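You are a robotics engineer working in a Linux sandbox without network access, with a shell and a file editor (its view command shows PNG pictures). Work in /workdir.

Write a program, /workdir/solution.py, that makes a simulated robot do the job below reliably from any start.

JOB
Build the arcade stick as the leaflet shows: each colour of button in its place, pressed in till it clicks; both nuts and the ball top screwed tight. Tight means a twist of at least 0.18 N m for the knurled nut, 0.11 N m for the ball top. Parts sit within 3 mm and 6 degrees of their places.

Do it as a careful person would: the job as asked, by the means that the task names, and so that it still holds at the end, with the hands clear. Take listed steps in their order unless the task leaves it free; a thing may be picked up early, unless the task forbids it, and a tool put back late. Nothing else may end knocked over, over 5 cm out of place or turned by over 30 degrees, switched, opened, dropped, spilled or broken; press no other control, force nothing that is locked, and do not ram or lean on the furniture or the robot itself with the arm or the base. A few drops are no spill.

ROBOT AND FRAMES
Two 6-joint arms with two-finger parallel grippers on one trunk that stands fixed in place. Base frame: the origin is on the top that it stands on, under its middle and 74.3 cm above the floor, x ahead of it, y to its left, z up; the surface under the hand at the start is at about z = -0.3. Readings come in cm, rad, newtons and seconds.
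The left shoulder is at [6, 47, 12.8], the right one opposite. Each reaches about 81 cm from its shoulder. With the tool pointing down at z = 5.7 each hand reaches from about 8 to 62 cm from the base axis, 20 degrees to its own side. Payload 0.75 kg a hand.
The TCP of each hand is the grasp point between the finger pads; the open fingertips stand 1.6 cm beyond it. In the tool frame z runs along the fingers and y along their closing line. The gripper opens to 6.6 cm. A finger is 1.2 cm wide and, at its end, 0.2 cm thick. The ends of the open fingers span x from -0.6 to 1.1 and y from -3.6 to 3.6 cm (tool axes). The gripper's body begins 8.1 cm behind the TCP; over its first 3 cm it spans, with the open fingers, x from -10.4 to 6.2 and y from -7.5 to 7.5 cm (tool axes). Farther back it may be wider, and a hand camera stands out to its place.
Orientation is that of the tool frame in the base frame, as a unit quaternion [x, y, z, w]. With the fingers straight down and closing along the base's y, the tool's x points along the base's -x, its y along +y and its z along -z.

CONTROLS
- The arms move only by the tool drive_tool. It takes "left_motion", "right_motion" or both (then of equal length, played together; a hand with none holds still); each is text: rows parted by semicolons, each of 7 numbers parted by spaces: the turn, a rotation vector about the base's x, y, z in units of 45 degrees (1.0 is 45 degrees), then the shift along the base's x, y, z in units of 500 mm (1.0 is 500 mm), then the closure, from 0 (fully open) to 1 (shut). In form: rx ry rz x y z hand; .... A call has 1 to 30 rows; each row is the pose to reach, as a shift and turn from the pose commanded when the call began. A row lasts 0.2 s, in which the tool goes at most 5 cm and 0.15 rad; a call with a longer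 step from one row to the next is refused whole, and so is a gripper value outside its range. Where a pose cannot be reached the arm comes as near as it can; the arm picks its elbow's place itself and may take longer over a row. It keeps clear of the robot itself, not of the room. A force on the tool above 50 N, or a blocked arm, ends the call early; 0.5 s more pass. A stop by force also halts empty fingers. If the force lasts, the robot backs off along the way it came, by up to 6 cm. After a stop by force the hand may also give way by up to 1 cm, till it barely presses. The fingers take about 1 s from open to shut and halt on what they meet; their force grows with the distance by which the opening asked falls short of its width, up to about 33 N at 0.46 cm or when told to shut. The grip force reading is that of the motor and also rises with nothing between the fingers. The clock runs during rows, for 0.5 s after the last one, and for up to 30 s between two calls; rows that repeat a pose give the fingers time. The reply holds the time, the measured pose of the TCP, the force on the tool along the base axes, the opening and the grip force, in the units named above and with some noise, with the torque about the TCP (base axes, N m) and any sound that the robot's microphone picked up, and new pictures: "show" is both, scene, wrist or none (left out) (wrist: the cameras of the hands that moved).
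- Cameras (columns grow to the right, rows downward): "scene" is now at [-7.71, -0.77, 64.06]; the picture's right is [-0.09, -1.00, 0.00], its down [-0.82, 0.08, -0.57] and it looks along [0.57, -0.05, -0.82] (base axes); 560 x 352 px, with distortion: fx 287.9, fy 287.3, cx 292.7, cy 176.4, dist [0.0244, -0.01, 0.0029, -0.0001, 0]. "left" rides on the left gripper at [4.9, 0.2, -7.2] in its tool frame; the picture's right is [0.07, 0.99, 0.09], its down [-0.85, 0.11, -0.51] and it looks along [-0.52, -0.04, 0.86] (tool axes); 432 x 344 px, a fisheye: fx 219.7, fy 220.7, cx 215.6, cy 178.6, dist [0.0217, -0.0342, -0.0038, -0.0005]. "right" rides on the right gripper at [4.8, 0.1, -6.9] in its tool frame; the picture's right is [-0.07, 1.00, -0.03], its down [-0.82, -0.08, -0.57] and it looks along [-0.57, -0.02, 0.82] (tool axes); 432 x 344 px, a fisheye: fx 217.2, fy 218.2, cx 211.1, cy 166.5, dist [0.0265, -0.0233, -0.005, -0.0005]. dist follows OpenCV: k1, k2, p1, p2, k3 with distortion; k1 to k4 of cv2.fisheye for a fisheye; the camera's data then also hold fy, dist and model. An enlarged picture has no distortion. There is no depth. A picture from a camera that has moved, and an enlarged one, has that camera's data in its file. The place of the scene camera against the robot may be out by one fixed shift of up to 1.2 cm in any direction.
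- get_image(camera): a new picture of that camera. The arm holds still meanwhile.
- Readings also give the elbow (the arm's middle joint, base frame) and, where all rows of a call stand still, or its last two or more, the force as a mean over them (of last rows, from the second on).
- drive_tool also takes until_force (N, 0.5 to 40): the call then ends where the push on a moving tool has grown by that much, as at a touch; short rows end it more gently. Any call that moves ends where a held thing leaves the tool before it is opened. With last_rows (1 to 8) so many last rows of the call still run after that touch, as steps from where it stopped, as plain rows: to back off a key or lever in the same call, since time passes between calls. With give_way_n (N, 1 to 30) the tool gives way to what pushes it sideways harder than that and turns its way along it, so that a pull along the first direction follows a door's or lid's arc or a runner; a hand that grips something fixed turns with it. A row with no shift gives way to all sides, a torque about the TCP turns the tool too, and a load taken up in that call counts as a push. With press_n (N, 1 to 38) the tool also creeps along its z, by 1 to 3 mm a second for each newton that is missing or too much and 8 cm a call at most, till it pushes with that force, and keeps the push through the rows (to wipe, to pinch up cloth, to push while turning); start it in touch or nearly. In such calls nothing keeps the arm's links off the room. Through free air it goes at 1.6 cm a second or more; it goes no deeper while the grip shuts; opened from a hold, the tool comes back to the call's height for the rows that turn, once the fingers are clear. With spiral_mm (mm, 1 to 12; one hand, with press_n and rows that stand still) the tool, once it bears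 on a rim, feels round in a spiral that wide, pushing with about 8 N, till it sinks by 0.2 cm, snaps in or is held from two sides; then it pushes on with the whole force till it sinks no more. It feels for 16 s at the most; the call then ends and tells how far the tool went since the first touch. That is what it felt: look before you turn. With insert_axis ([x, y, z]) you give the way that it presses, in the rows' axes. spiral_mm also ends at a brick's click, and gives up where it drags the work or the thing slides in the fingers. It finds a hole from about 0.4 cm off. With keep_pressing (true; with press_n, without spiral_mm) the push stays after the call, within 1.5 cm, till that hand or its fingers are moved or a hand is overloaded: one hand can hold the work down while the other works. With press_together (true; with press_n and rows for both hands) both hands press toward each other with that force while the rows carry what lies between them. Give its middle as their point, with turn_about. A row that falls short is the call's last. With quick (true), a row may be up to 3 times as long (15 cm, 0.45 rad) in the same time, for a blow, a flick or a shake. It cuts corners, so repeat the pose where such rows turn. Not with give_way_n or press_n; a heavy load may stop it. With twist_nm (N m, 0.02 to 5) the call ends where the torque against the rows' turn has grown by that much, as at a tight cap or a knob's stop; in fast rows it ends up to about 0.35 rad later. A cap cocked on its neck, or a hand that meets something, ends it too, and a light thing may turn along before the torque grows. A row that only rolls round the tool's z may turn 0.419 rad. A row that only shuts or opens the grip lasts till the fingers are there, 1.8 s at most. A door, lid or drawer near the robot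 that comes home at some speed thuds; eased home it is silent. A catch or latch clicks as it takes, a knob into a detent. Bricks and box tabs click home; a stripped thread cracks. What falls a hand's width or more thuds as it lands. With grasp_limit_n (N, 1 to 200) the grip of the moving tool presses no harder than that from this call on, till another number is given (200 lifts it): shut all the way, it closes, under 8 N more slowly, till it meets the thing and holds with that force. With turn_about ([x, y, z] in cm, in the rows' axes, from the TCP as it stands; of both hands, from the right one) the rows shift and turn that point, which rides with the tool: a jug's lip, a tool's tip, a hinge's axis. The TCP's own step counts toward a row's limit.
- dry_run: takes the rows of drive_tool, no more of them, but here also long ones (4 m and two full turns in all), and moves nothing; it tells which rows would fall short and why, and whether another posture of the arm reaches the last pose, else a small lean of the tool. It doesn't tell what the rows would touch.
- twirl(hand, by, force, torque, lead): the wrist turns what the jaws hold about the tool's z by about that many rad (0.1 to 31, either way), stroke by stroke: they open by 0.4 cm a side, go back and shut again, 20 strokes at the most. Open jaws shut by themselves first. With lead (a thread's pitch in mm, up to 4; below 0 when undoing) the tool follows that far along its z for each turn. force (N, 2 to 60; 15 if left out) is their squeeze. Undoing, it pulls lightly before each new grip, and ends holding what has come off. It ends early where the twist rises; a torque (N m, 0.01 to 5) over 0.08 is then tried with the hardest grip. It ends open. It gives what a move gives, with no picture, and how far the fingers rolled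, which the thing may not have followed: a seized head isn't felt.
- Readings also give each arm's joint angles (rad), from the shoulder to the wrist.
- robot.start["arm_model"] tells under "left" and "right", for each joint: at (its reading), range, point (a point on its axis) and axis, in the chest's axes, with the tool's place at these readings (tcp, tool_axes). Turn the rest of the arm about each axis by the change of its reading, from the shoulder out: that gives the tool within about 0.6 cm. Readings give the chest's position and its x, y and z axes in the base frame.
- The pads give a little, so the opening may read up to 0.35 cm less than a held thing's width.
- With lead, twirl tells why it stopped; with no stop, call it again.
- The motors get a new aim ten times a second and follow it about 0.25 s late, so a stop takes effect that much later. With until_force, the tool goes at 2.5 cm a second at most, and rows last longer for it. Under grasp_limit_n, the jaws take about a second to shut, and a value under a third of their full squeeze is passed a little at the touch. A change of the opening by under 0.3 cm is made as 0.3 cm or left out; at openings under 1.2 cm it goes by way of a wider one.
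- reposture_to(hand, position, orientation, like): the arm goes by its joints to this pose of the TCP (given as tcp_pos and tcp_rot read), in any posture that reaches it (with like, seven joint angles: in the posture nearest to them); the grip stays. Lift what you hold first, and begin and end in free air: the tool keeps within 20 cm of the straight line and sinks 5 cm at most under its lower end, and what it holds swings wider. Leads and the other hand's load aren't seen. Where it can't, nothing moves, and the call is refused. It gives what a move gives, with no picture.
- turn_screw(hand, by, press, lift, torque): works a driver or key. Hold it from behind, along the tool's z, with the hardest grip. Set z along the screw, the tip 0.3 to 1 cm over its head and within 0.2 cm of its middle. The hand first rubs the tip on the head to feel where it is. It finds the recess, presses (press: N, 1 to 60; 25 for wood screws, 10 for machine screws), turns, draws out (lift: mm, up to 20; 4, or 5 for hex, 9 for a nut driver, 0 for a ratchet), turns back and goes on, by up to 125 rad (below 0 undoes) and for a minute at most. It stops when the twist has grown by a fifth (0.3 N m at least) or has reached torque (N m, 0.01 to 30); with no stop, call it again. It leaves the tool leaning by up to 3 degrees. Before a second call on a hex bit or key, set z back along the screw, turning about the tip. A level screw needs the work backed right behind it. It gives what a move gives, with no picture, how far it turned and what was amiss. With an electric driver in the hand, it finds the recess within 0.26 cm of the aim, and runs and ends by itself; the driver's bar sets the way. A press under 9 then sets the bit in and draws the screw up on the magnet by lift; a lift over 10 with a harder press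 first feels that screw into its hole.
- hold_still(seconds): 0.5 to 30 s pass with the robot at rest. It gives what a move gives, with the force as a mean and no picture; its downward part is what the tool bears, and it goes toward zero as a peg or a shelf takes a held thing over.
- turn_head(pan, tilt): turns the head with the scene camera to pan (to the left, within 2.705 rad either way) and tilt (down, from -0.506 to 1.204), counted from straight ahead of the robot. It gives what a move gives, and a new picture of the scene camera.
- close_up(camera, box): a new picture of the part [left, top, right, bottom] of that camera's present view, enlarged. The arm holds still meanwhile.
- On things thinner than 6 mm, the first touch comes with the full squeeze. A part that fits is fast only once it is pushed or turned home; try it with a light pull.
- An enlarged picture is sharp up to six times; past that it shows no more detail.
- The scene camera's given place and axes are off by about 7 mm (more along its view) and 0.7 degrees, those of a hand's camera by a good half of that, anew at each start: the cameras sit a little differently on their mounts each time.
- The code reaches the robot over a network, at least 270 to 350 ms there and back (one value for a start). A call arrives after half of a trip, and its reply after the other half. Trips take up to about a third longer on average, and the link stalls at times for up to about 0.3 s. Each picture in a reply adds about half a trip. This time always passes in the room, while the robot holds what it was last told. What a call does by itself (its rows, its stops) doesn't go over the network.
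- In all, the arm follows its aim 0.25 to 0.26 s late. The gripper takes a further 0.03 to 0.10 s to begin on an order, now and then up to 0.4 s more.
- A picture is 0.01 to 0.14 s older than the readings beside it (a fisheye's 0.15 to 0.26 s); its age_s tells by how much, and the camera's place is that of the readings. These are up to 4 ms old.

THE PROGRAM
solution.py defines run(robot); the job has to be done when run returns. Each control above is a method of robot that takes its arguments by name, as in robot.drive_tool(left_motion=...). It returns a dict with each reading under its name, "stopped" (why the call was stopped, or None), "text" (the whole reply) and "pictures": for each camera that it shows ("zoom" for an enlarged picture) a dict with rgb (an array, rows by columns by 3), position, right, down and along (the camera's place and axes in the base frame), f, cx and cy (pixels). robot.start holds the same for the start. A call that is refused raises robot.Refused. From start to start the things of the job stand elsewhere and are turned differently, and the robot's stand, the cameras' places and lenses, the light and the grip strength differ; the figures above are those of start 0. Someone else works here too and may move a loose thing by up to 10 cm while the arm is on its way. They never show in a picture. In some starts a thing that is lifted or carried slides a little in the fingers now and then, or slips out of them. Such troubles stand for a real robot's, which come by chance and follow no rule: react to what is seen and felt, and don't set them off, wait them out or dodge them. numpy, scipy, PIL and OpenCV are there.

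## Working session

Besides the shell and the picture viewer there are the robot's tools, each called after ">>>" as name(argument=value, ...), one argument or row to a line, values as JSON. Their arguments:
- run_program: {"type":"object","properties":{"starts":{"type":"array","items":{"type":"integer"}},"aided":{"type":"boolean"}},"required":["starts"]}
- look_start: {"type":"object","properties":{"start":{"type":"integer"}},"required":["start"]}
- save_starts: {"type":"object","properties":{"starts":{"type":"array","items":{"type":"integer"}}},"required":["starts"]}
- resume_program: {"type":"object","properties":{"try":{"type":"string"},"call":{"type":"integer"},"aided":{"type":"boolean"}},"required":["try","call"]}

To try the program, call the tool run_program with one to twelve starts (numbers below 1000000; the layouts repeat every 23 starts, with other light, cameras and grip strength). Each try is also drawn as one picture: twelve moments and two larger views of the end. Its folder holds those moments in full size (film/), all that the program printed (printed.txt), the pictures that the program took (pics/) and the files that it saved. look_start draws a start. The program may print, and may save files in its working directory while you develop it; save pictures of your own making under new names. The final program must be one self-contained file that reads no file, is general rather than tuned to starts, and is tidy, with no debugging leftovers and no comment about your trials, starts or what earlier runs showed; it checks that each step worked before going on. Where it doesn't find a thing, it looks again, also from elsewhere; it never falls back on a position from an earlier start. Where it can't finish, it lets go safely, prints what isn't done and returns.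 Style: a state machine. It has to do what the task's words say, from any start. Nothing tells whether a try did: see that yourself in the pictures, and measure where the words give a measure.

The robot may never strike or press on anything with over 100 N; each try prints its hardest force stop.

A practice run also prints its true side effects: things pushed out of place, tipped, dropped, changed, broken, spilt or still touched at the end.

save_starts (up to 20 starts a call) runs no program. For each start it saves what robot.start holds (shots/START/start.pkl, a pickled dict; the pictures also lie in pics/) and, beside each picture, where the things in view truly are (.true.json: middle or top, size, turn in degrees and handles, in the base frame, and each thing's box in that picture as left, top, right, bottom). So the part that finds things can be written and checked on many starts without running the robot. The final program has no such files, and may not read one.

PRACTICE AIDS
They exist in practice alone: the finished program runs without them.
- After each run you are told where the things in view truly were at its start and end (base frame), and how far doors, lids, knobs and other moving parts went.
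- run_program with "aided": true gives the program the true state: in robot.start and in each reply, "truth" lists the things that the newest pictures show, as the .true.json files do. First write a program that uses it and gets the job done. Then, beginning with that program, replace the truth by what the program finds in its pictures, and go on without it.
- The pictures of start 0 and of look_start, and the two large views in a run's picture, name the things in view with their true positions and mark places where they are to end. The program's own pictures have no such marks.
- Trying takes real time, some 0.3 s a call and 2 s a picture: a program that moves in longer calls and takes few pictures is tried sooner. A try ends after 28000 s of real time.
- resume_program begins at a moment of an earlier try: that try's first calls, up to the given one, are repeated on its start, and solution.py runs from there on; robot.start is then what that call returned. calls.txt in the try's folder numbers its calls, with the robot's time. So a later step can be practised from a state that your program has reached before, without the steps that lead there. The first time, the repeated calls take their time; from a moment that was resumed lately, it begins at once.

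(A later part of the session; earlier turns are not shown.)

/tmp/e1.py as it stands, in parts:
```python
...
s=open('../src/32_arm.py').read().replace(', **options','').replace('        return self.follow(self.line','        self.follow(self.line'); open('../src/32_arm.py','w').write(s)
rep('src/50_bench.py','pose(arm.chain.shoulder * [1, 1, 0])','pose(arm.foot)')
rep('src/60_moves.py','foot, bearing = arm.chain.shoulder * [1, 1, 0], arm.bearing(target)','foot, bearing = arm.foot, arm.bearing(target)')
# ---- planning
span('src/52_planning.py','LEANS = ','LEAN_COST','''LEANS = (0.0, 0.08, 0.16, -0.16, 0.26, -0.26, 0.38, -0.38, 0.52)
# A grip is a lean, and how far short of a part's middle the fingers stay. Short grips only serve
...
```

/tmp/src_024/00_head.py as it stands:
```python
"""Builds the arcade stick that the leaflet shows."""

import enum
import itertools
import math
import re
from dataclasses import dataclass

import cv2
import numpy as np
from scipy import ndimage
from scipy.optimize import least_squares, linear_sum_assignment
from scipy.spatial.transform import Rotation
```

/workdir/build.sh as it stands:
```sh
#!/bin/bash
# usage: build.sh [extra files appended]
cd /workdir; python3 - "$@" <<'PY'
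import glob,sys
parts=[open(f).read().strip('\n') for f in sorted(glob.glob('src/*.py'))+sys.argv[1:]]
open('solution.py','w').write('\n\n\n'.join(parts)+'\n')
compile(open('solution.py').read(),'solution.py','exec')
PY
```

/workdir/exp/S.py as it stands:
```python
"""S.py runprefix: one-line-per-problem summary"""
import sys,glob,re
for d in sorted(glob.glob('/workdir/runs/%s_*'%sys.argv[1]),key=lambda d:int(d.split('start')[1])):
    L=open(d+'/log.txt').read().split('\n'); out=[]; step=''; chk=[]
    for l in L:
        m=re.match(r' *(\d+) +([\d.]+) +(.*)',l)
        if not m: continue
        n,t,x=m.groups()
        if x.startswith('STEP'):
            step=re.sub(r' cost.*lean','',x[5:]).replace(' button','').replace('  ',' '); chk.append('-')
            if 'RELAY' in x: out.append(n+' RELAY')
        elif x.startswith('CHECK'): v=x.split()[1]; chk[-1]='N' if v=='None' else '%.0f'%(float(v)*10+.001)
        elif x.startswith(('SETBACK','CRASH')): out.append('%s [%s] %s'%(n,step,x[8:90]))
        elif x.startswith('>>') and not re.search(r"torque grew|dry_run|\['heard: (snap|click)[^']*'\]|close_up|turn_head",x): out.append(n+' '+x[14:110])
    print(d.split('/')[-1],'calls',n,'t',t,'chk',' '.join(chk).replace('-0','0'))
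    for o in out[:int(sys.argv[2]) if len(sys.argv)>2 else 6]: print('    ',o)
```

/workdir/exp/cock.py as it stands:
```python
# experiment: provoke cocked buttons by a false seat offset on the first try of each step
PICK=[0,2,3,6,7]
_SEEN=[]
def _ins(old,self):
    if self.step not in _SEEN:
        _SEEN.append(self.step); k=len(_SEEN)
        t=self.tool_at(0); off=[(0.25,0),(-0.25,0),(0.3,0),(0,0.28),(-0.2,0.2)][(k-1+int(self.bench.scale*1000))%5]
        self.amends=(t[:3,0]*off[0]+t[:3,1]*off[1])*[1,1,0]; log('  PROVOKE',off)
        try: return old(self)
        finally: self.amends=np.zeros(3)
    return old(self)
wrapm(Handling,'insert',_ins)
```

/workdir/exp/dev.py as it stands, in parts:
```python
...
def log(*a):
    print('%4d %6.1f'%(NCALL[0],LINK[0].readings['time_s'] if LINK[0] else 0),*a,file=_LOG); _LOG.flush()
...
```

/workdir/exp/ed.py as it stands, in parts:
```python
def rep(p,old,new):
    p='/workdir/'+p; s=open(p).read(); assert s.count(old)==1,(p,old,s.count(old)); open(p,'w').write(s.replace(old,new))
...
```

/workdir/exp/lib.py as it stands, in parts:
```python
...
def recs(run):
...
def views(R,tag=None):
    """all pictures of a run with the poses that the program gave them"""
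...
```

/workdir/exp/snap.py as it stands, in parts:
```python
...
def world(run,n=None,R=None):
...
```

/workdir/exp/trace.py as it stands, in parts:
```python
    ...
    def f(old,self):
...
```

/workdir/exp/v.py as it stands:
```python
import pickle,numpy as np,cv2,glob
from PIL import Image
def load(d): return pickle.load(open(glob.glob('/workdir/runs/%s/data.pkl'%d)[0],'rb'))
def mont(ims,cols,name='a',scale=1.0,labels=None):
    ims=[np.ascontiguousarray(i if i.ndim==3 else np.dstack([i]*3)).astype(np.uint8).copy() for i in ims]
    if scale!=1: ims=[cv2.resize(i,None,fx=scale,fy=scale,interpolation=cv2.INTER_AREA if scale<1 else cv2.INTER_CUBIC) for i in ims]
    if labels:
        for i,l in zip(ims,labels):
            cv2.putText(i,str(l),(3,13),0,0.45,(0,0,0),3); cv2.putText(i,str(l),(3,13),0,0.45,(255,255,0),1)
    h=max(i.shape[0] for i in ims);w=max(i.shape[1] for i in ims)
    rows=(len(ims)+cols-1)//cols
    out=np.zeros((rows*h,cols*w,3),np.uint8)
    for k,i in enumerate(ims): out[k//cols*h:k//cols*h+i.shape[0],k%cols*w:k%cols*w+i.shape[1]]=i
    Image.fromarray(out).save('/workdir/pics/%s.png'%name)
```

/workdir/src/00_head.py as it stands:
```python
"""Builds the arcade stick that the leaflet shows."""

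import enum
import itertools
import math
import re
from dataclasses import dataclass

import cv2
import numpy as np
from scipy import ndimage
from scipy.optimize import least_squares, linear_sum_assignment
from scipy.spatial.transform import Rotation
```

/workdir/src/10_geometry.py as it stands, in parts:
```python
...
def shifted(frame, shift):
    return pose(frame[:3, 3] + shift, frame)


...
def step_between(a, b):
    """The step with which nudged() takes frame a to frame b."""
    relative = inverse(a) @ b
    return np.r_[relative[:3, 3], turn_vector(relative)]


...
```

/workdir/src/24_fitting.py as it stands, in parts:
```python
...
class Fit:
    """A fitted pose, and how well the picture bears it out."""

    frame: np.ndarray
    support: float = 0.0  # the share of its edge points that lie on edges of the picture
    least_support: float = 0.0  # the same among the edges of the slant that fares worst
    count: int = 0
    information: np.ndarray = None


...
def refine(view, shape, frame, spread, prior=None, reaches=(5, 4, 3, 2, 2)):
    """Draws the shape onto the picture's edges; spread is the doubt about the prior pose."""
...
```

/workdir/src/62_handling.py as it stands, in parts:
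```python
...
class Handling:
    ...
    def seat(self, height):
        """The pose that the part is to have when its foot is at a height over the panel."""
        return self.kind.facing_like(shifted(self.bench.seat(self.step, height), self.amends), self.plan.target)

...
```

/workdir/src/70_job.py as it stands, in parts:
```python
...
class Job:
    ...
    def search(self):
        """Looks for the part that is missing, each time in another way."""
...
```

```bash
cd /workdir/exp; cat > _e.py <<'EOF'
from ed import *
rep('src/24_fitting.py','information: np.ndarray = None','information: np.ndarray = field(default_factory=lambda: np.zeros((6, 6)))')
rep('src/00_head.py','import dataclass','import dataclass, field')
EOF
python3 _e.py; cd ..; ./build.sh exp/dev.py exp/trace.py exp/cock.py; timeout 560 python3 exp/mock.py 14; grep -E "SETBACK|CRASH" /tmp/mock/14/log.txt | head
```

```text
The arcade stick is built.
MOCK 14 calls 209 time 390 seated 5 clicked 5
```

>>> run_program(
  starts=[2,4,5,13,14,16],
  aided=true,
)

```text
start 2: the program ran to its end; ended at 531 s after 264 calls; force stops 0; side effects: none; picture: runs/029_start2/film.png
truly, at the start (base frame, cm): arcade stick case middle [37.7, 5.8, 3.2], turned -94.0 degrees; joystick unit middle [24.0, 35.3, 3.9], turned -94.0 degrees; square gate middle [26.2, 43.5, 0.2], turned -117.0 degrees; mounting plate middle [48.2, 38.0, 1.6], turned -87.0 degrees; dust washer middle [44.6, 29.6, 1.3], turned -87.0 degrees; shaft sleeve middle [57.1, 44.0, 1.3], turned -51.0 degrees; knurled nut middle [51.8, 57.7, 0.5], turned 177.0 degrees; knurled nut middle [34.1, 39.3, 0.5], turned 120.0 degrees; ball top middle [20.8, 25.1, 1.4], turned -38.0 degrees; large arcade button middle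 [39.4, -24.2, 1.2], turned -84.0 degrees; large arcade button middle [13.7, 2.0, 1.2], turned 5.0 degrees; large arcade button middle [33.1, -34.5, 1.2], turned -164.0 degrees; large arcade button middle [31.8, -23.3, 1.2], turned 30.0 degrees; large arcade button middle [33.8, -16.4, 1.2], turned -23.0 degrees; large arcade button middle [19.5, 10.8, 1.2], turned 80.0 degrees; large arcade button middle [58.4, -26.4, 1.2], turned -3.0 degrees
truly, at the end (base frame, cm): arcade stick case middle [37.7, 5.8, 3.2], turned -94.0 degrees; joystick unit middle [24.0, 35.3, 3.9], turned -94.0 degrees; square gate middle [26.2, 43.5, 0.2], turned -117.0 degrees; mounting plate middle [48.2, 38.0, 1.6], turned -87.0 degrees; dust washer middle [44.6, 29.6, 1.3], turned -87.0 degrees; shaft sleeve middle [57.1, 44.0, 1.3], turned -51.0 degrees; knurled nut middle [51.8, 57.7, 0.5], turned 177.0 degrees; knurled nut middle [34.1, 39.3, 0.5], turned 120.0 degrees; ball top middle [20.8, 25.1, 1.4], turned -38.0 degrees; large arcade button middle [38.6, 7.5, 4.4], turned -60.0 degrees; large arcade button middle [13.7, 2.0, 1.2], turned 5.0 degrees; large arcade button middle [34.0, 7.8, 4.4], turned -149.0 degrees; large arcade button middle [31.8, -23.3, 1.2], turned 30.0 degrees; large arcade button middle [33.8, -16.4, 1.2], turned -23.0 degrees; large arcade button middle [34.8, 3.2, 4.4], turned 94.0 degrees; large arcade button middle [39.5, 2.8, 4.4], turned 31.0 degrees
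INSERT: the large button catches on its way in
The arcade stick is built.

start 4: the program ran to its end; ended at 584 s after 277 calls; force stops 0; side effects: none; picture: runs/029_start4/film.png
truly, at the start (base frame, cm): arcade stick case middle [26.3, 2.5, 3.1], turned 0.0 degrees; joystick unit middle [1.5, 9.4, 3.7], turned 64.0 degrees; square gate middle [39.6, 35.6, 0.2], turned 92.0 degrees; mounting plate middle [30.5, 28.6, 1.6], turned 85.0 degrees; dust washer middle [25.1, 22.1, 1.3], turned -114.0 degrees; shaft sleeve middle [16.7, 15.2, 1.3], turned 54.0 degrees; knurled nut middle [7.7, 23.2, 0.5], turned -78.0 degrees; knurled nut middle [44.6, 18.9, 0.5], turned 15.0 degrees; ball top middle [29.5, 39.6, 1.4], turned -138.0 degrees; large arcade button middle [46.6, -48.6, 1.2], turned -141.0 degrees; large arcade button middle [2.4, -22.8, 1.2], turned -162.0 degrees; large arcade button middle [41.1, -19.8, 1.2], turned 85.0 degrees; large arcade button middle [24.2, -48.2, 1.2], turned 144.0 degrees; large arcade button middle [14.1, -22.9, 1.2], turned -117.0 degrees; large arcade button middle [20.4, -22.4, 1.2], turned -137.0 degrees; large arcade button middle [29.5, -22.3, 1.2], turned -102.0 degrees
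truly, at the end (base frame, cm): arcade stick case middle [26.3, 2.4, 3.1], turned -1.0 degrees; square gate middle [39.6, 35.6, 0.2], turned 92.0 degrees; mounting plate middle [30.5, 28.6, 1.6], turned 85.0 degrees; dust washer middle [25.1, 22.1, 1.3], turned -114.0 degrees; shaft sleeve middle [16.7, 15.2, 1.3], turned 54.0 degrees; knurled nut middle [7.7, 23.2, 0.5], turned -78.0 degrees; knurled nut middle [44.6, 18.9, 0.5], turned 15.0 degrees; ball top middle [29.5, 39.6, 1.4], turned -138.0 degrees; large arcade button middle [24.7, 3.1, 4.3], turned -67.0 degrees; large arcade button middle [29.0, 4.2, 4.3], turned 142.0 degrees; large arcade button middle [41.1, -19.8, 1.2], turned 85.0 degrees; large arcade button middle [28.9, -0.2, 4.3], turned -168.0 degrees; large arcade button middle [24.6, -1.2, 4.3], turned -122.0 degrees; large arcade button middle [20.4, -22.4, 1.2], turned -137.0 degrees; large arcade button middle [24.5, -28.6, 1.2], turned -104.0 degrees; large arcade button middle [47.5, -32.7, 1.2], turned 130.0 degrees
GRASP: the yellow large button is not where it was
INSERT: the large button catches on its way in
The arcade stick is built.

start 5: the program ran to its end; ended at 556 s after 269 calls; force stops 0; side effects: none; picture: runs/029_start5/film.png
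truly, at the start (base frame, cm): arcade stick case middle [35.7, -10.7, 3.0], turned -84.0 degrees; joystick unit middle [19.1, -10.8, 3.7], turned -17.0 degrees; square gate middle [21.1, 13.1, 0.0], turned 145.0 degrees; mounting plate middle [40.5, 22.8, 1.4], turned -81.0 degrees; dust washer middle [37.9, 14.2, 1.1], turned -81.0 degrees; shaft sleeve middle [47.0, 9.3, 1.1], turned 176.0 degrees; knurled nut middle [26.8, 25.4, 0.3], turned 109.0 degrees; knurled nut middle [29.5, 20.0, 0.3], turned -17.0 degrees; ball top middle [12.6, 10.8, 1.2], turned 36.0 degrees; large arcade button middle [29.9, -33.9, 1.1], turned 9.0 degrees; large arcade button middle [46.5, -46.7, 1.1], turned -155.0 degrees; large arcade button middle [49.0, -34.2, 1.1], turned 47.0 degrees; large arcade button middle [57.1, -47.6, 1.1], turned 60.0 degrees; large arcade button middle [50.0, -17.2, 1.1], turned 83.0 degrees; large arcade button middle [49.1, -1.0, 1.1], turned -172.0 degrees; large arcade button middle [22.5, -42.6, 1.1], turned 68.0 degrees
truly, at the end (base frame, cm): arcade stick case middle [35.5, -10.9, 3.0], turned -84.0 degrees; joystick unit middle [19.1, -10.8, 3.7], turned -17.0 degrees; square gate middle [21.1, 13.1, 0.0], turned 145.0 degrees; mounting plate middle [40.5, 22.8, 1.4], turned -81.0 degrees; dust washer middle [37.9, 14.2, 1.1], turned -81.0 degrees; shaft sleeve middle [47.0, 9.3, 1.1], turned 176.0 degrees; knurled nut middle [26.8, 25.4, 0.3], turned 109.0 degrees; knurled nut middle [29.5, 20.0, 0.3], turned -17.0 degrees; ball top middle [12.6, 10.8, 1.2], turned 36.0 degrees; large arcade button middle [36.1, -9.1, 4.2], turned 31.0 degrees; large arcade button middle [37.7, -13.4, 4.2], turned -86.0 degrees; large arcade button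 middle [49.0, -34.2, 1.1], turned 47.0 degrees; large arcade button middle [33.2, -13.9, 4.2], turned 16.0 degrees; large arcade button middle [31.5, -9.5, 4.2], turned 104.0 degrees; large arcade button middle [49.1, -1.0, 1.1], turned -172.0 degrees; large arcade button middle [22.5, -42.6, 1.1], turned 68.0 degrees
INSERT: the large button catches on its way in
GRASP: the white large button is not where it was
The arcade stick is built.

start 13: the program ran to its end; ended at 557 s after 267 calls; force stops 0; side effects: none; picture: runs/029_start13/film.png
truly, at the start (base frame, cm): arcade stick case middle [34.3, 9.4, 3.0], turned -101.0 degrees; joystick unit middle [13.1, 14.9, 3.7], turned 25.0 degrees; square gate middle [32.8, 53.7, -0.2], turned 151.0 degrees; mounting plate middle [42.9, 39.5, 1.3], turned -101.0 degrees; dust washer middle [37.2, 31.8, 1.0], turned -101.0 degrees; shaft sleeve middle [41.8, 47.9, 0.9], turned 103.0 degrees; knurled nut middle [14.8, 27.8, 0.1], turned 175.0 degrees; knurled nut middle [31.3, 43.0, 0.1], turned 110.0 degrees; ball top middle [24.5, 52.3, 1.0], turned -178.0 degrees; large arcade button middle [25.8, -19.3, 0.9], turned 153.0 degrees; large arcade button middle [32.5, -20.2, 0.9], turned 26.0 degrees; large arcade button middle [7.4, -14.7, 0.9], turned 36.0 degrees; large arcade button middle [15.0, 5.2, 0.9], turned 52.0 degrees; large arcade button middle [14.3, -1.9, 0.9], turned -78.0 degrees; large arcade button middle [25.1, -11.1, 0.9], turned -85.0 degrees; large arcade button middle [46.7, -16.3, 0.9], turned 100.0 degrees
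truly, at the end (base frame, cm): arcade stick case middle [34.3, 9.4, 3.0], turned -101.0 degrees; joystick unit middle [13.1, 14.9, 3.7], turned 25.0 degrees; square gate middle [32.8, 53.7, -0.2], turned 151.0 degrees; mounting plate middle [42.9, 39.5, 1.3], turned -101.0 degrees; dust washer middle [37.2, 31.8, 1.0], turned -101.0 degrees; shaft sleeve middle [41.8, 47.9, 0.9], turned 103.0 degrees; knurled nut middle [14.8, 27.8, 0.1], turned 175.0 degrees; knurled nut middle [31.3, 43.0, 0.1], turned 110.0 degrees; ball top middle [24.5, 52.3, 1.0], turned -178.0 degrees; large arcade button middle [25.8, -19.3, 0.9], turned 153.0 degrees; large arcade button middle [32.5, -20.2, 0.9], turned 26.0 degrees; large arcade button middle [7.4, -14.7, 0.9], turned 36.0 degrees; large arcade button middle [31.0, 7.1, 4.3], turned 71.0 degrees; large arcade button middle [30.6, 12.0, 4.3], turned -52.0 degrees; large arcade button middle [16.5, -9.7, 0.9], turned -87.0 degrees; large arcade button middle [35.8, 6.1, 4.3], turned 123.0 degrees
GRASP: the white large button is not where it was
The arcade stick is built.

start 14: the program ran to its end; ended at 554 s after 273 calls; force stops 0; side effects: none; picture: runs/029_start14/film.png
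truly, at the start (base frame, cm): arcade stick case middle [33.3, -2.9, 3.1], turned -91.0 degrees; joystick unit middle [18.0, 20.8, 3.7], turned -133.0 degrees; square gate middle [21.5, 41.5, 0.1], turned -77.0 degrees; mounting plate middle [37.4, 27.6, 1.5], turned -90.0 degrees; dust washer middle [33.6, 19.5, 1.2], turned -90.0 degrees; shaft sleeve middle [47.9, 7.1, 1.2], turned -169.0 degrees; knurled nut middle [50.4, 32.4, 0.4], turned 85.0 degrees; knurled nut middle [32.7, 46.0, 0.4], turned -87.0 degrees; ball top middle [9.7, 29.0, 1.3], turned 39.0 degrees; large arcade button middle [18.2, -3.2, 1.2], turned 157.0 degrees; large arcade button middle [32.7, -31.6, 1.2], turned -97.0 degrees; large arcade button middle [42.6, -50.0, 1.2], turned 15.0 degrees; large arcade button middle [43.3, -32.1, 1.2], turned 150.0 degrees; large arcade button middle [15.3, 11.8, 1.2], turned 67.0 degrees; large arcade button middle [9.4, -25.0, 1.2], turned 54.0 degrees; large arcade button middle [12.0, -17.2, 1.2], turned -86.0 degrees
truly, at the end (base frame, cm): arcade stick case middle [33.2, -3.0, 3.1], turned -91.0 degrees; joystick unit middle [18.0, 20.8, 3.7], turned -133.0 degrees; square gate middle [21.5, 41.5, 0.1], turned -77.0 degrees; mounting plate middle [37.4, 27.6, 1.5], turned -90.0 degrees; dust washer middle [33.6, 19.5, 1.2], turned -90.0 degrees; shaft sleeve middle [47.9, 7.1, 1.2], turned -169.0 degrees; knurled nut middle [50.4, 32.4, 0.4], turned 85.0 degrees; knurled nut middle [32.7, 46.0, 0.4], turned -87.0 degrees; ball top middle [9.7, 29.0, 1.3], turned 39.0 degrees; large arcade button middle [18.2, -3.2, 1.2], turned 157.0 degrees; large arcade button middle [35.1, -5.7, 4.3], turned -50.0 degrees; large arcade button middle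 [29.5, -1.1, 4.3], turned 68.0 degrees; large arcade button middle [30.5, -5.6, 4.3], turned -80.0 degrees; large arcade button middle [15.3, 11.8, 1.2], turned 67.0 degrees; large arcade button middle [9.4, -25.0, 1.2], turned 54.0 degrees; large arcade button middle [12.0, -17.2, 1.2], turned -86.0 degrees
INSERT: the small button catches on its way in
INSERT: the large button catches on its way in
GRASP: the red large button is not where it was
The arcade stick is built.

start 16: the program ran to its end; ended at 615 s after 279 calls; force stops 0; side effects: none; picture: runs/029_start16/film.png
truly, at the start (base frame, cm): arcade stick case middle [33.4, 4.6, 2.9], turned -89.0 degrees; joystick unit middle [20.5, 41.5, 3.6], turned 58.0 degrees; square gate middle [16.9, 19.5, -0.5], turned -109.0 degrees; mounting plate middle [39.4, 35.7, 1.1], turned -105.0 degrees; dust washer middle [33.3, 28.5, 0.8], turned 95.0 degrees; shaft sleeve middle [16.2, 5.5, 0.7], turned -40.0 degrees; knurled nut middle [26.1, 49.8, -0.1], turned 121.0 degrees; knurled nut middle [11.5, 32.5, -0.1], turned 11.0 degrees; ball top middle [47.8, -1.1, 0.9], turned 25.0 degrees; large arcade button middle [13.0, -19.1, 0.7], turned -139.0 degrees; large arcade button middle [29.0, -26.0, 0.7], turned 31.0 degrees; large arcade button middle [38.1, -26.8, 0.7], turned -106.0 degrees; large arcade button middle [32.1, -35.8, 0.7], turned 149.0 degrees; large arcade button middle [48.9, -36.7, 0.7], turned 33.0 degrees; large arcade button middle [10.1, -26.8, 0.7], turned 157.0 degrees; large arcade button middle [48.7, 47.1, 0.7], turned 105.0 degrees
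truly, at the end (base frame, cm): arcade stick case middle [33.4, 4.6, 2.9], turned -89.0 degrees; joystick unit middle [20.5, 41.5, 3.6], turned 58.0 degrees; square gate middle [16.9, 19.5, -0.5], turned -109.0 degrees; mounting plate middle [39.4, 35.7, 1.1], turned -105.0 degrees; dust washer middle [33.3, 28.5, 0.8], turned 95.0 degrees; shaft sleeve middle [16.2, 5.5, 0.7], turned -40.0 degrees; knurled nut middle [26.1, 49.8, -0.1], turned 121.0 degrees; knurled nut middle [11.5, 32.5, -0.1], turned 11.0 degrees; ball top middle [47.8, -1.1, 0.9], turned 25.0 degrees; large arcade button middle [13.0, -19.1, 0.7], turned -139.0 degrees; large arcade button middle [35.6, 1.7, 4.2], turned 50.0 degrees; large arcade button middle [29.2, 6.5, 4.2], turned -93.0 degrees; large arcade button middle [30.6, 1.6, 4.2], turned -81.0 degrees; large arcade button middle [48.9, -36.7, 0.7], turned 33.0 degrees; large arcade button middle [10.1, -26.8, 0.7], turned 157.0 degrees; large arcade button middle [48.7, 47.1, 0.7], turned 105.0 degrees
INSERT: the large button catches on its way in
The arcade stick is built.
```

```bash
cd /workdir; python3 exp/S.py 029; for s in 2 4 5 13 14 16; do grep -E "PROVOKE|tilt|release|SETBACK" runs/029_start$s/log.txt | sed -E 's/.*PROVOKE/\nP/; s/.*tilt/t/; s/.*release.* z/rel/; s/.*SETBACK.*/SB/' | tr '\n' ' '; echo; done
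```

```text
029_start2 calls 264 t 530.7 chk 2 4 1 4 1
     205 [red large right 0.38 r 31 62] insert the large button catches on its way in
029_start4 calls 277 t 583.5 chk 1 5 - 1 3 8
     149 [yellow large right 0.08 r 34 56] grasp the yellow large button is not where it was
     179 [yellow large right 0.08 r 24 56] insert the large button catches on its way in
029_start5 calls 269 t 556.0 chk 0 1 0 2 - 1
     135 [green large right -0.00 r 27 49] insert the large button catches on its way in
     230 [white large right -0.00 r 51 43] grasp the white large button is not where it was
029_start13 calls 267 t 556.5 chk 1 1 1 0 - 1
     227 [white large right 0.26 r 40 59] grasp the white large button is not where it was
029_start14 calls 273 t 553.5 chk 2 2 11 - 1 0
     98 [blue small right -0.00 r 51 51] insert the small button catches on its way in
     175 [yellow large right -0.00 r 32 51] insert the large button catches on its way in
     199 [red large right -0.00 r 38 52] grasp the red large button is not where it was
029_start16 calls 279 t 615.0 chk 1 1 1 1 1
     249 [white large right -0.00 r 29 55] insert the large button catches on its way in
 P (0, 0.28) rel -1.13  P (-0.2, 0.2) t 2 t 2 rel -1.10 t 0  P (0.25, 0) t 1 t 2 rel -1.10 t 0  P (-0.25, 0) t 2 t 2 SB t 1 t 1 rel -1.22 t 0  P (0.3, 0) t 1 t 0 rel -1.32 t 0 
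 P (0.3, 0) rel -1.34  P (0, 0.28) t 1 t 2 rel -1.39 t 0 SB  P (-0.2, 0.2) t 1 t 1 SB t 1 t 1 rel -1.05 t 0  P (0.25, 0) t 1 t 1 rel -1.25 t 0  P (-0.25, 0) t 1 t 1 rel -0.94 t 11 
 P (0.3, 0) rel -1.21  P (0, 0.28) t 1 t 1 SB t 1 t 1 rel -1.03 t 0  P (-0.2, 0.2) t 1 t 1 rel -1.32 t 0  P (0.25, 0) t 1 t 1 rel -1.14 t 0 SB  P (-0.25, 0) t 1 t 1 rel -1.23 t 0 
 P (-0.25, 0) t 2 t 2 rel -1.31 t 0  P (0.3, 0) t 1 t 1 rel -1.29 t 0  P (0, 0.28) t 1 t 0 rel -1.24 t 0  P (-0.2, 0.2) t 1 t 1 rel -1.16 t 0 SB  P (0.25, 0) t 3 t 3 rel -1.19 t 0 
 P (-0.2, 0.2) t 0 t 1 SB t 1 t 1 rel -1.34 t 0  P (0.25, 0) t 0 t 1 rel -0.92 t 0  P (-0.25, 0) t 0 t 2 SB t 12 t 12 rel -0.97 t 11 SB  P (0.3, 0) t 0 t 1 rel -1.12 t 0  P (0, 0.28) t 3 t 3 rel -0.94 t 0 
 P (0.25, 0) rel -1.08  P (-0.25, 0) rel -1.32  P (0.3, 0) t 3 t 2 rel -0.98 t 0  P (0, 0.28) t 3 t 1 rel -1.22 t 0  P (-0.2, 0.2) t 1 t 1 SB t 10 t 10 rel -1.10 t 0 
```

```bash
cd /workdir; ./build.sh exp/dev.py exp/trace.py; timeout 570 python3 exp/mock.py 11; grep -E "SETBACK|CRASH" /tmp/mock/11/log.txt | head
```

```text
CHECK: the knurled nut binds before it is down
CHECK: the knurled nut binds before it is down
CHECK: the knurled nut is not in its seat
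The knurled nut is not to be found.
Not done: knurled nut, dust washer, shaft sleeve, ball top
MOCK 11 calls 831 time 1818 seated 15 clicked 10
 515  964.0 SETBACK check the knurled nut binds before it is down
 617 1180.9 SETBACK check the knurled nut binds before it is down
 628 1208.1 SETBACK check the knurled nut is not in its seat
```

```bash
cd /workdir; awk '$1>=425 && $1<=516' /tmp/mock/11/log.txt | grep -v "roll 0.41\|settle" | cut -c1-110 | tail -42; grep -n -i "thread\|screw\|turned" exp/mock.py | cut -c1-220
```

```text
 427  795.6   >> dry_run ['every row is in reach']
 428  795.6   >> dry_run ['every row is in reach']
 429  795.6   >> dry_run ['every row is in reach']
 430  795.6   >> dry_run ['every row is in reach']
 431  795.6   >> dry_run ['every row is in reach']
 431  795.6 STEP knurled nut left cost 3.3 lean -0.00  r 19 55
 433  801.5   hover 0.64 [-1.1 0.7 -0.9 -0.2 -0.1 76.6]
 438  810.7   held 0.78 [-0.2 0.0 0.3 -0.0 -0.1 0.0] open 2.17/2.38
 440  817.6   held 0.77 [0.0 -0.0 0.0 0.0 0.0 -0.0] open 2.17/2.38
 440  817.6   case 0.72 167 [0.0 -0.1 0.2 0.0 -0.1 -0.1]
 440  817.6   sight miss [-0.2 -0.4 0.0] z 3.15 
 442  820.5   held 0.77 [0.0 0.0 0.0 -0.0 0.0 -0.0] open 2.17/2.38
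 442  820.5   case 0.70 155 [-0.0 0.2 -0.2 -0.0 0.0 0.0]
 442  820.5   sight miss [-0.1 -0.2 0.0] z 2.18 
 443  822.4     trim 6 miss [-0.1 -0.3 0.0] z 1.78 F 0
 444  824.3     sink 6 miss [-0.2 -0.1 0.0] z 1.49 F 0
 445  826.2     sink 6 miss [0.1 -0.5 0.0] z 1.16 F 0
 446  828.1     sink 8 miss [-0.0 -0.3 0.0] z 1.15 F 0
 447  830.0     sink 13 miss [-0.2 -0.0 0.0] z 1.15 F 0
 448  832.1     roll 0.50 got -0.000  M 0.00 lead 500 at [0.3 0.0 13.7] w 2.17 g 0
 449  834.2     roll 0.50 got -0.000  M 0.00 lead 1000 at [0.3 0.0 13.7] w 2.17 g 0
 450  836.3     roll 0.50 got -0.000  M 0.00 lead 1500 at [0.3 0.0 13.7] w 2.17 g 0
 450  836.3   release miss [-0.2 -0.0 0.0] z 1.15
 454  842.4   case 0.76 271 [0.0 -0.2 -0.1 0.1 0.2 0.0]
 454  842.4   CHECK None panel z 4.44 
 457  848.4   case 0.89 358 [-0.1 -0.2 -0.2 0.0 0.0 -0.0]
 457  848.4   CHECK None panel z 4.42 
 460  857.2   case 0.87 269 [0.1 0.1 0.2 -0.1 -0.0 0.1]
 460  857.2   CHECK 0.17 panel z 4.44 
 462  862.9   case 0.74 195 [0.0 0.1 -0.1 0.1 0.2 0.1]
 476  889.5     roll 0.20 got 0.202  M 0.00 lead 1 at [0.7 1.1 7.9] w 2.17 g 0
 478  894.9     roll -4.71 got -4.710  M 0.00 lead -3 at [0.7 1.2 7.9] w 3.98 g 0
 492  920.9     roll 0.20 got 0.202  M 0.00 lead 1 at [0.0 0.1 7.9] w 2.17 g 0
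 494  926.3     roll -4.71 got -4.705  M 0.00 lead -3 at [0.0 0.3 7.9] w 3.98 g 0
 503  942.8     roll 0.18 got 0.176  M 0.37 lead 1 at [0.0 0.1 7.9] w 2.17 g 0
 504  944.5     roll 0.04 got 0.040  M 0.40 lead 1 at [0.0 0.1 7.9] w 2.17 g 0
 507  951.6     roll -3.09 got -3.084  M 0.00 lead -3 at [0.3 0.0 34.8] w 3.98 g 0
 508  952.2   case 0.70 188 [-0.4 -0.1 -0.2 -0.1 0.0 -0.3]
 511  957.9     roll 0.05 got 0.048  M 0.44 lead 1 at [-0.2 -0.1 8.8] w 2.17 g 0
 515  964.0   case 0.70 191 [0.4 0.1 0.4 -0.0 -0.1 0.3]
 515  964.0   CHECK None panel z 4.45 
 515  964.0 SETBACK check the knurled nut binds before it is down
62:                t=s.held[h][0]; t.turned=getattr(t,'turned',0)+dq; s.M=max(0,t.turned-12)*.8
```

```bash
cd /workdir/exp; cat snap.py; grep -n "^def " lib.py; head -30 g45.py; grep -c "CHECK None" ../runs/028_*/log.txt | tr '\n' ' '
```

```text
from lib import *
class FakeLink:
    def __init__(s,st): s.readings=dict(st); s.clicks=0
def world(run,n=None,R=None):
    R=R or recs(run); S=[r for r in R if r['kind']=='snap' and (n is None or r['n']<=n)]
    st=[r for r in R if r['kind']=='start0'][0]['start']; link=FakeLink(st); arms=[Arm(link,s) for s in('left','right')]
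    if not S: return arms,None,None,R
    S=S[-1]
    for a,v in zip(arms,S['arms']): a.offsets,a.mount_error,a.slack,a.closure=v
    b=Bench(arms,S['case'],S['scale']); b.table=S['table']; b.fixtures.append((SHEET.scaled(S['sheet'][0]),S['sheet'][1]))
    K={k.name:k for k in KINDS}; b.loose=[Part(K[k],p,b.shapes[K[k]],f,m) for k,p,f,m in S['loose']]
    def step(k,p,place):
        s=[s for s in steps_for(['x']*10) if s.kind.name==k and s.place==place][0]; s.paint=p; return s
    b.fitted=[step(*s) for s in S['fitted']]
    return arms,b,[step(*s) for s in S['steps']],R
7:def tool_of(st,h): return pose(st[h+'_tcp_pos'],Rotation.from_quat(st[h+'_tcp_rot']).as_matrix())
8:def overlay(v,items,k=1,crop=None,dim=True):
19:def geofit(make,x0,obs,sig,reaches=(5,4,3,2,2)):
40:def recs(run):
51:def view_of(r,cam='zoom'):
53:def views(R,tag=None):
69:def scene_pics(d): return [np.array(Image.open(f).convert('RGB')) for f in sorted(glob.glob(d+'/pics/*_scene.png'))]
"""replay sight_held on poor pictures"""
from lib import *
import time
class A: pass
for d in sorted(sum([glob.glob('../runs/%s_*'%a) for a in sys.argv[1:]],[])):
    run=d.split('/')[-1]; R=recs(run); H={r['n']:r for r in R if r['kind']=='fit' and r['what']=='held'}; sc=[r['scale'] for r in R if r['kind']=='cal'][0]; C={r['n']:r for r in R if r['kind']=='call'}; g0=None
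    for l in open(d+'/log.txt'):
        if ' STEP ' in l: paint=l.split()[3].replace('white','plain')
        m=re.search(r'^ *(\d+).* held (\S+) \[(.*?)\]',l)
        if not m: continue
        n=int(m[1]); c=np.array(m[3].split(),float); odd=run=='028_start42' and 328<n<375
        if float(m[2])>.58 and length(c[:3])<6 and not odd: continue
        kind=[k for k in KINDS if k.name==H[n]['name']][0]; v=views([r for r in R if r['n']==n])[0]
        h=Handling.__new__(Handling); h.arm=A(); h.arm.tool=v.tool; h.arm.closure=1; h.arm.opening=9; h.arm.mount=inverse(v.tool)@v.pose; h.kind=kind; h.width=1
        h.part=Part(kind,paint if kind in BUTTONS else kind.paints[0],kind.shape.scaled(sc),None); g=inverse(v.tool)@H[n]['frame']@inverse(nudged(np.eye(4),c/[10,10,10,57,57,57]))
        if odd: g=g0=g if g0 is None else g0
        h.grip=g; h.plan=A(); h.plan.hold=inverse(g); t=time.time()
        try: h.sight_held(v)
        except Unhandy: pass
        s=step_between(g,h.grip)*[10,10,10,57,57,57]
        if length(s)>4 or odd or length(c[:3])>6:
            T=[t for t in C[n]['truth'] if t['name'][-4:]==kind.name[-4:] and length((t['centre']-v.tool[:3,3])[:2])<2]
            print(run,n,kind.name,m[2],s.round(),'sup %.2f tilt %.0f'%(refine(v,h.part.shape,h.held,[.01]*6,reaches=(2,)).support,57*tilt_of(h.held)),[(x['tilt'],(x['centre']-carry(h.held,Z*h.part.shape.height/2)).round(1)) for x in T],'%.1fs'%(time.time()-t))
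../runs/028_start23/log.txt:0 ../runs/028_start24/log.txt:3 ../runs/028_start25/log.txt:0 ../runs/028_start26/log.txt:0 ../runs/028_start27/log.txt:0 ../runs/028_start28/log.txt:0 ../runs/028_start30/log.txt:3 ../runs/028_start32/log.txt:0 ../runs/028_start33/log.txt:0 ../runs/028_start35/log.txt:0 ../runs/028_start37/log.txt:0 ../runs/028_start42/log.txt:5 
```

```bash
cd /workdir/exp; cat > g46.py <<'EOF'
"""replay sight_seated supports per kind"""
from snap import *
from collections import defaultdict
out=defaultdict(list)
for d in sorted(sum([glob.glob('../runs/%s_*'%a) for a in sys.argv[1:]],[])):
    run=d.split('/')[-1]; R=recs(run); Cs={r['n']:r for r in R if r['kind']=='fit' and r['what']=='case'}
    for l in open(d+'/log.txt'):
        m=re.search(r'^ *(\d+).* CHECK (\S+)',l)
        if not m: continue
        n=int(m[1]); arms,b,steps,_=world(run,n,R); s=steps[0]
        v=views([r for r in R if r['n']==n])[0]; b.case=Cs[n]['frame']; seat=b.seat(s); shape=b.shapes[s.kind]
        spread = (0.08, 0.08, 0.3, 0.02, 0.02, 0.02 if s.kind.period else 1e-4)
        fit = max((refine(v, shape, shifted(seat, Z * h), spread) for h in np.arange(-0.2, s.entry - s.home + 0.3, 0.2)), key=lambda f: f.support)
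        out[s.kind.name].append((round(fit.support,2),run[-2:],n,round(step_between(seat,fit.frame)[2],2),m[2]))
for k,v in out.items():
    v.sort(); print(k,len(v),'median',v[len(v)//2][0],' '.join('%s(%s:%d %s/%s)'%x for x in v[:7]))
EOF
timeout 570 python3 g46.py 028
```

```text
Traceback (most recent call last):
  File "/workdir/exp/g46.py", line 10, in <module>
    n=int(m[1]); arms,b,steps,_=world(run,n,R); s=steps[0]
                                                  ~~~~~^^^
IndexError: list index out of range
```

```bash
cd /workdir/exp; sed -i 's/world(run,n,R)/world(run,n-1,R)/' g46.py; timeout 570 python3 g46.py 028
```

```text
small button 24 median 0.74 0.59(42:114 0.14/0.15) 0.65(42:143 0.16/0.18) 0.67(26:120 0.11/0.09) 0.68(24:136 0.13/0.12) 0.69(25:150 0.14/0.13) 0.7(25:122 0.09/0.08) 0.71(27:144 0.06/0.05)
large button 98 median 0.75 0.35(42:317 1.93/None) 0.4(42:320 -0.07/None) 0.48(42:323 2.16/1.95) 0.56(35:172 0.36/0.37) 0.6(42:487 0.15/0.13) 0.64(42:275 0.16/0.15) 0.64(42:451 0.19/0.19)
joystick unit 11 median 0.75 0.68(30:544 -0.47/-0.47) 0.7(24:428 1.1/-0.10) 0.72(37:430 -0.15/-0.16) 0.73(35:418 -0.2/-0.20) 0.74(28:414 -0.2/-0.17) 0.75(32:419 -0.19/-0.19) 0.76(26:427 -0.15/-0.12)
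square gate 11 median 0.83 0.8(28:435 0.01/0.03) 0.8(35:441 0.11/0.11) 0.81(42:570 0.05/0.00) 0.82(24:457 0.14/0.14) 0.83(23:510 -0.0/-0.07) 0.83(27:489 -0.03/-0.03) 0.84(25:441 -0.09/-0.08)
mounting plate 11 median 0.95 0.92(27:513 0.06/0.07) 0.93(35:469 0.04/0.07) 0.94(30:591 0.04/0.05) 0.94(37:475 0.04/0.05) 0.94(42:600 0.01/0.02) 0.95(24:482 0.0/0.04) 0.95(25:465 0.01/0.01)
knurled nut 53 median 0.79 0.19(42:818 1.31/None) 0.21(42:812 1.6/None) 0.22(30:873 1.51/None) 0.28(42:815 -0.39/None) 0.34(30:867 0.5/None) 0.36(30:870 1.3/None) 0.58(35:682 0.06/-0.04)
dust washer 10 median 0.93 0.84(23:1023 0.11/0.07) 0.86(37:820 -0.13/-0.01) 0.91(24:898 0.07/-0.04) 0.92(27:873 0.05/0.01) 0.93(25:829 0.1/0.03) 0.93(28:917 -0.1/-0.07) 0.94(35:944 -0.09/-0.10)
shaft sleeve 11 median 0.83 0.69(32:964 0.05/-0.04) 0.73(28:945 0.04/0.62) 0.74(35:970 0.07/-0.13) 0.78(37:853 0.29/0.17) 0.78(42:1061 0.23/0.07) 0.83(28:948 -0.35/-0.24) 0.85(24:927 -0.11/0.04)
ball top 23 median 0.92 0.3(24:965 0.48/None) 0.4(24:959 1.31/None) 0.42(24:962 0.18/None) 0.86(26:1100 0.12/0.14) 0.88(27:1090 0.14/0.14) 0.88(35:1187 0.0/0.02) 0.89(27:935 0.56/0.59)
```

```bash
cd /workdir; python3 exp/S.py 028 8 | grep -A6 "start24\|start42" | cut -c1-150; awk '$1>=940 && $1<=975' runs/028_start24/log.txt | grep -v "case \|held\|settle" | cut -c1-120
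```

```text
028_start24 calls 1253 t 2417.2 chk 2 1 4 1 4 2 3 1 2 1 -1 1 0 -2 0 0 0 N -1
     965 [ball top right -0.00 r 21 51] check the ball top is not in its seat
028_start25 calls 1037 t 2097.0 chk 1 1 1 1 1 1 1 1 1 2 -1 -1 0 2 1 0 3 1
     785 ['stopped in row 4 (left hand): the held thing left the tool; the commanded pose is now the meas
     785 [knurled nut left -0.00 r 29 40] screw a move was stopped: stopped in row 4 (left hand): the held thing left the to
028_start26 calls 1102 t 2244.4 chk 1 1 3 0 0 2 1 1 2 4 -1 -1 0 -1 0 1 1 - 1
     879 RELAY
--
028_start42 calls 1269 t 2476.6 chk 2 2 3 1 1 2 - 20 - 1 2 1 1 -2 0 0 0 N -3 1 1 0
     281 RELAY
     341 [red large left -0.00 r 49 45] insert the large button catches on its way in
     353 [red large left -0.00 r 49 45] insert the large button catches on its way in
     368 [red large left -0.00 r 49 45] insert the large button catches on its way in
     383 [red large left -0.00 r 49 45] insert the large button catches on its way in
     391 [red large left -0.00 r 31 45] grasp the red large button is not where it was
 943 1795.9     sink 8 miss [4.5 -1.8 0.0] z 5.24 F 1
 943 1795.9   amends [-1.6 -2.2 3.6]
 947 1802.9     trim 6 miss [-0.4 -0.8 0.0] z 5.32 F 4
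 948 1804.6     trim 6 miss [0.1 0.0 0.0] z 4.97 F -1
 949 1806.2     sink 6 miss [0.1 0.1 0.0] z 4.84 F 2
 950 1807.9     sink 6 miss [0.2 -0.8 0.0] z 4.82 F 5
 951 1809.5     sink 8 miss [0.7 0.0 0.0] z 4.65 F 2
 952 1811.1     sink 8 miss [0.8 0.0 0.0] z 4.65 F 1
 953 1813.0     roll 0.50 got 0.499  M 0.03 lead -0 at [-2.2 1.2 55.8] w 3.52 g 33
 954 1814.8     roll 0.50 got 0.500  M 0.03 lead -0 at [-2.8 2.4 55.9] w 3.52 g 33
 955 1816.7     roll 0.50 got 0.499  M 0.01 lead 1 at [-3.3 2.9 55.8] w 3.52 g 33
 955 1816.7   release miss [3.1 -2.6 0.0] z 4.63
 959 1822.0   CHECK None panel z 4.78 
 962 1827.4   CHECK None panel z 4.78 
 965 1836.0   CHECK None panel z 4.83 
 965 1836.0 SETBACK check the ball top is not in its seat
 970 1849.2 search 1 moun-pla 45 (-4,38)
```

```bash
cd /workdir/exp; cat > g47.py <<'EOF'
"""nut/ball releases"""
import sys,glob,re
for kind in ('nut','ball'):
  print(kind)
  for d in sorted(sum([glob.glob('../runs/%s_*'%a) for a in sys.argv[1:]],[])):
    on=False; o=[]
    for l in open(d+'/log.txt'):
        if ' STEP ' in l: on=kind in l; lean=re.search(r'lean (\S+)',l)[1]; rel=None; am=''; tr=''; Ms=[]
        if not on: continue
        if 'amends' in l: am='A'+l.split('amends')[1].strip()
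        if 'sight miss' in l and 'TRUE' in l:
            m=re.search(r'miss \[(\S+) (\S+) .*TRUE \[(\S+) (\S+)\]',l); tr='e(%.1f %.1f)'%(float(m[1])+float(m[3]),float(m[2])+float(m[4]))
        if 'release' in l: m=re.search(r'^ *(\d+).*\[(\S+) (\S+) .* z (\S+)',l); rel='%s L%s %s%s m%.1f z%s'%(m[1],lean.replace('-0.00','0'),tr,am,(float(m[2])**2+float(m[3])**2)**.5,m[4])
        if 'CHECK' in l and rel: o.append(rel+' >'+l.split('CHECK')[1].split()[0]); rel=None
    if o: print(' ',d[-11:].replace('_start',':').strip('/s'),' | '.join(o))
EOF
python3 g47.py 025 028
```

```text
nut
  025:0 546 L0 e(0.1 0.7) m3.3 z1.20 >0.84 | 817 L0 e(-0.2 0.8) m3.8 z1.18 >0.77
  025:13 488 L0 e(-1.3 0.8) m0.2 z0.99 >0.52 | 670 L0 e(-0.6 0.8) m1.2 z0.94 >0.65
  025:15 484 L0.08 e(-1.5 2.5) m0.7 z0.97 >0.49 | 659 L0 e(-0.6 -0.4) m3.1 z0.83 >0.53
  025:16 470 L-0.26 e(-1.2 1.5) m3.0 z1.15 >0.57 | 723 L0 e(0.5 1.0) m0.5 z1.26 >0.63
  025:17 458 L0 e(-1.3 0.4) m1.5 z1.16 >0.72 | 674 L0 e(-0.1 0.1) m1.6 z0.97 >0.57
  025:18 475 L0 e(-1.1 1.6) m1.7 z1.09 >0.66 | 670 L0 e(-2.0 -0.5) m1.3 z1.21 >0.58
  025:6 493 L0 e(0.6 0.3) m2.0 z1.16 >0.74 | 712 L-0.38 e(1.2 -0.7) m1.3 z1.02 >-0.52
  025:8 591 L0.08 e(0.7 0.4) m3.5 z1.03 >0.61 | 761 L0 e(-0.3 1.2) m0.9 z0.83 >0.48
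  028:23 612 L0 e(-1.4 -0.1) m1.1 z1.11 >0.63 | 807 L0.52 e(-1.8 2.7) m2.7 z0.95 >0.67
  028:24 505 L0.26 e(-0.6 1.8) m1.3 z1.11 >0.78 | 695 L0 e(-1.1 0.3) m0.9 z1.26 >0.74
  028:25 489 L0 e(1.2 -0.9) m2.1 z0.94 >0.43 | 651 L0 e(1.0 1.7) m0.6 z0.96 >0.54
  028:26 491 L0 e(-1.6 1.2) m0.8 z1.12 >0.61 | 663 L0 e(-0.4 -1.6) m0.6 z0.97 >0.51
  028:27 535 L0 e(-0.2 -1.4) m0.5 z0.97 >0.47 | 692 L0 e(0.0 -1.3) m0.5 z0.98 >0.45
  028:28 476 L0.16 e(-1.1 1.4) m1.2 z0.90 >0.76 | 695 L0.38 e(-1.2 2.1) m1.7 z0.99 >0.65
  028:30 614 L0.08 e(-0.2 -1.1) m0.6 z0.95 >0.68 | 863 L-0.38 e(1.8 0.7) m2.1 z1.06 >None
  028:32 498 L0 e(0.5 0.2) m0.4 z1.06 >0.47 | 698 L-0.16 e(-0.4 0.0) m2.0 z0.64 >0.28
  028:35 492 L0 e(-0.2 0.1) m1.3 z1.06 >0.65 | 708 L0 e(-1.5 0.4) m1.4 z1.26 >0.64
  028:37 493 L0 e(1.7 -0.5) m0.9 z0.98 >0.56 | 651 L0 e(0.6 0.6) m0.8 z1.30 >0.40
  028:42 634 L0 e(-0.1 0.6) m1.4 z1.08 >0.78 | 808 L-0.38 e(-1.9 0.6) m1.2 z1.25 >None | 843 L0 e(0.7 -0.9) m0.5 z1.28 >0.33
ball
  025:13 901 L0 e(0.2 1.8)A[-1.3 0.9 2.0] m1.4 z4.27 >0.38
  025:15 907 L0 e(0.2 -2.0)A[-0.5 0.8 1.3] m1.7 z4.41 >0.42
  025:16 970 L-0.38 e(1.6 -0.1)A[-0.2 0.1 0.8] m0.2 z4.47 >0.55
  025:17 965 L-0.16 e(-0.2 -0.4)A[0.1 -0.2 -0.6] m0.6 z4.55 >0.55
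  025:18 958 L0 e(-1.6 -0.1)A[-0.5 0.5 1.0] m2.2 z4.59 >0.55
  025:6 964 L0.26 e(0.4 -0.3)A[0.3 0.5 -0.6] m1.1 z4.55 >0.61
  025:8 995 L0 e(2.8 -0.8)A[-0.1 0.1 0.1] m0.5 z4.42 >0.33
  028:23 1106 L0 e(-0.6 0.0)A[-1.6 -1.3 3.0] m1.3 z4.31 >0.72
  028:24 955 L0 e(0.0 1.8)A[-1.6 -2.2 3.6] m4.0 z4.63 >None | 1045 L0.08 e(1.0 0.3)A[-0.3 0.6 0.7] m0.1 z4.55 >0.62
  028:25 886 L0 e(1.1 -1.0)A[0.1 -0.1 -0.1] m1.3 z4.41 >0.36
  028:26 924 L0 e(0.4 -0.7)A[-0.2 0.1 0.4] m1.1 z4.49 >0.43
  028:27 931 L0 e(-0.4 -1.7)A[-0.4 0.8 1.5] m2.8 z4.48 >0.59
  028:28 975 L0.08 e(1.2 -0.8)A[-0.2 0.3 0.4] m2.3 z4.53 >0.34
  028:32 1000 L0 e(0.6 1.1)A[-0.2 -0.4 0.7] m2.4 z4.51 >0.52
  028:35 997 L0 e(-0.5 -0.9)A[-0.6 0.7 1.4] m0.2 z4.57 >0.49
  028:37 880 L0 e(2.3 0.8)A[-0.5 0.6 1.3] m2.4 z4.38 >0.36
  028:42 1089 L0.52 e(-5.4 4.1)A[3.8 -2.1 -2.5] m1.7 z4.54 >0.49
```

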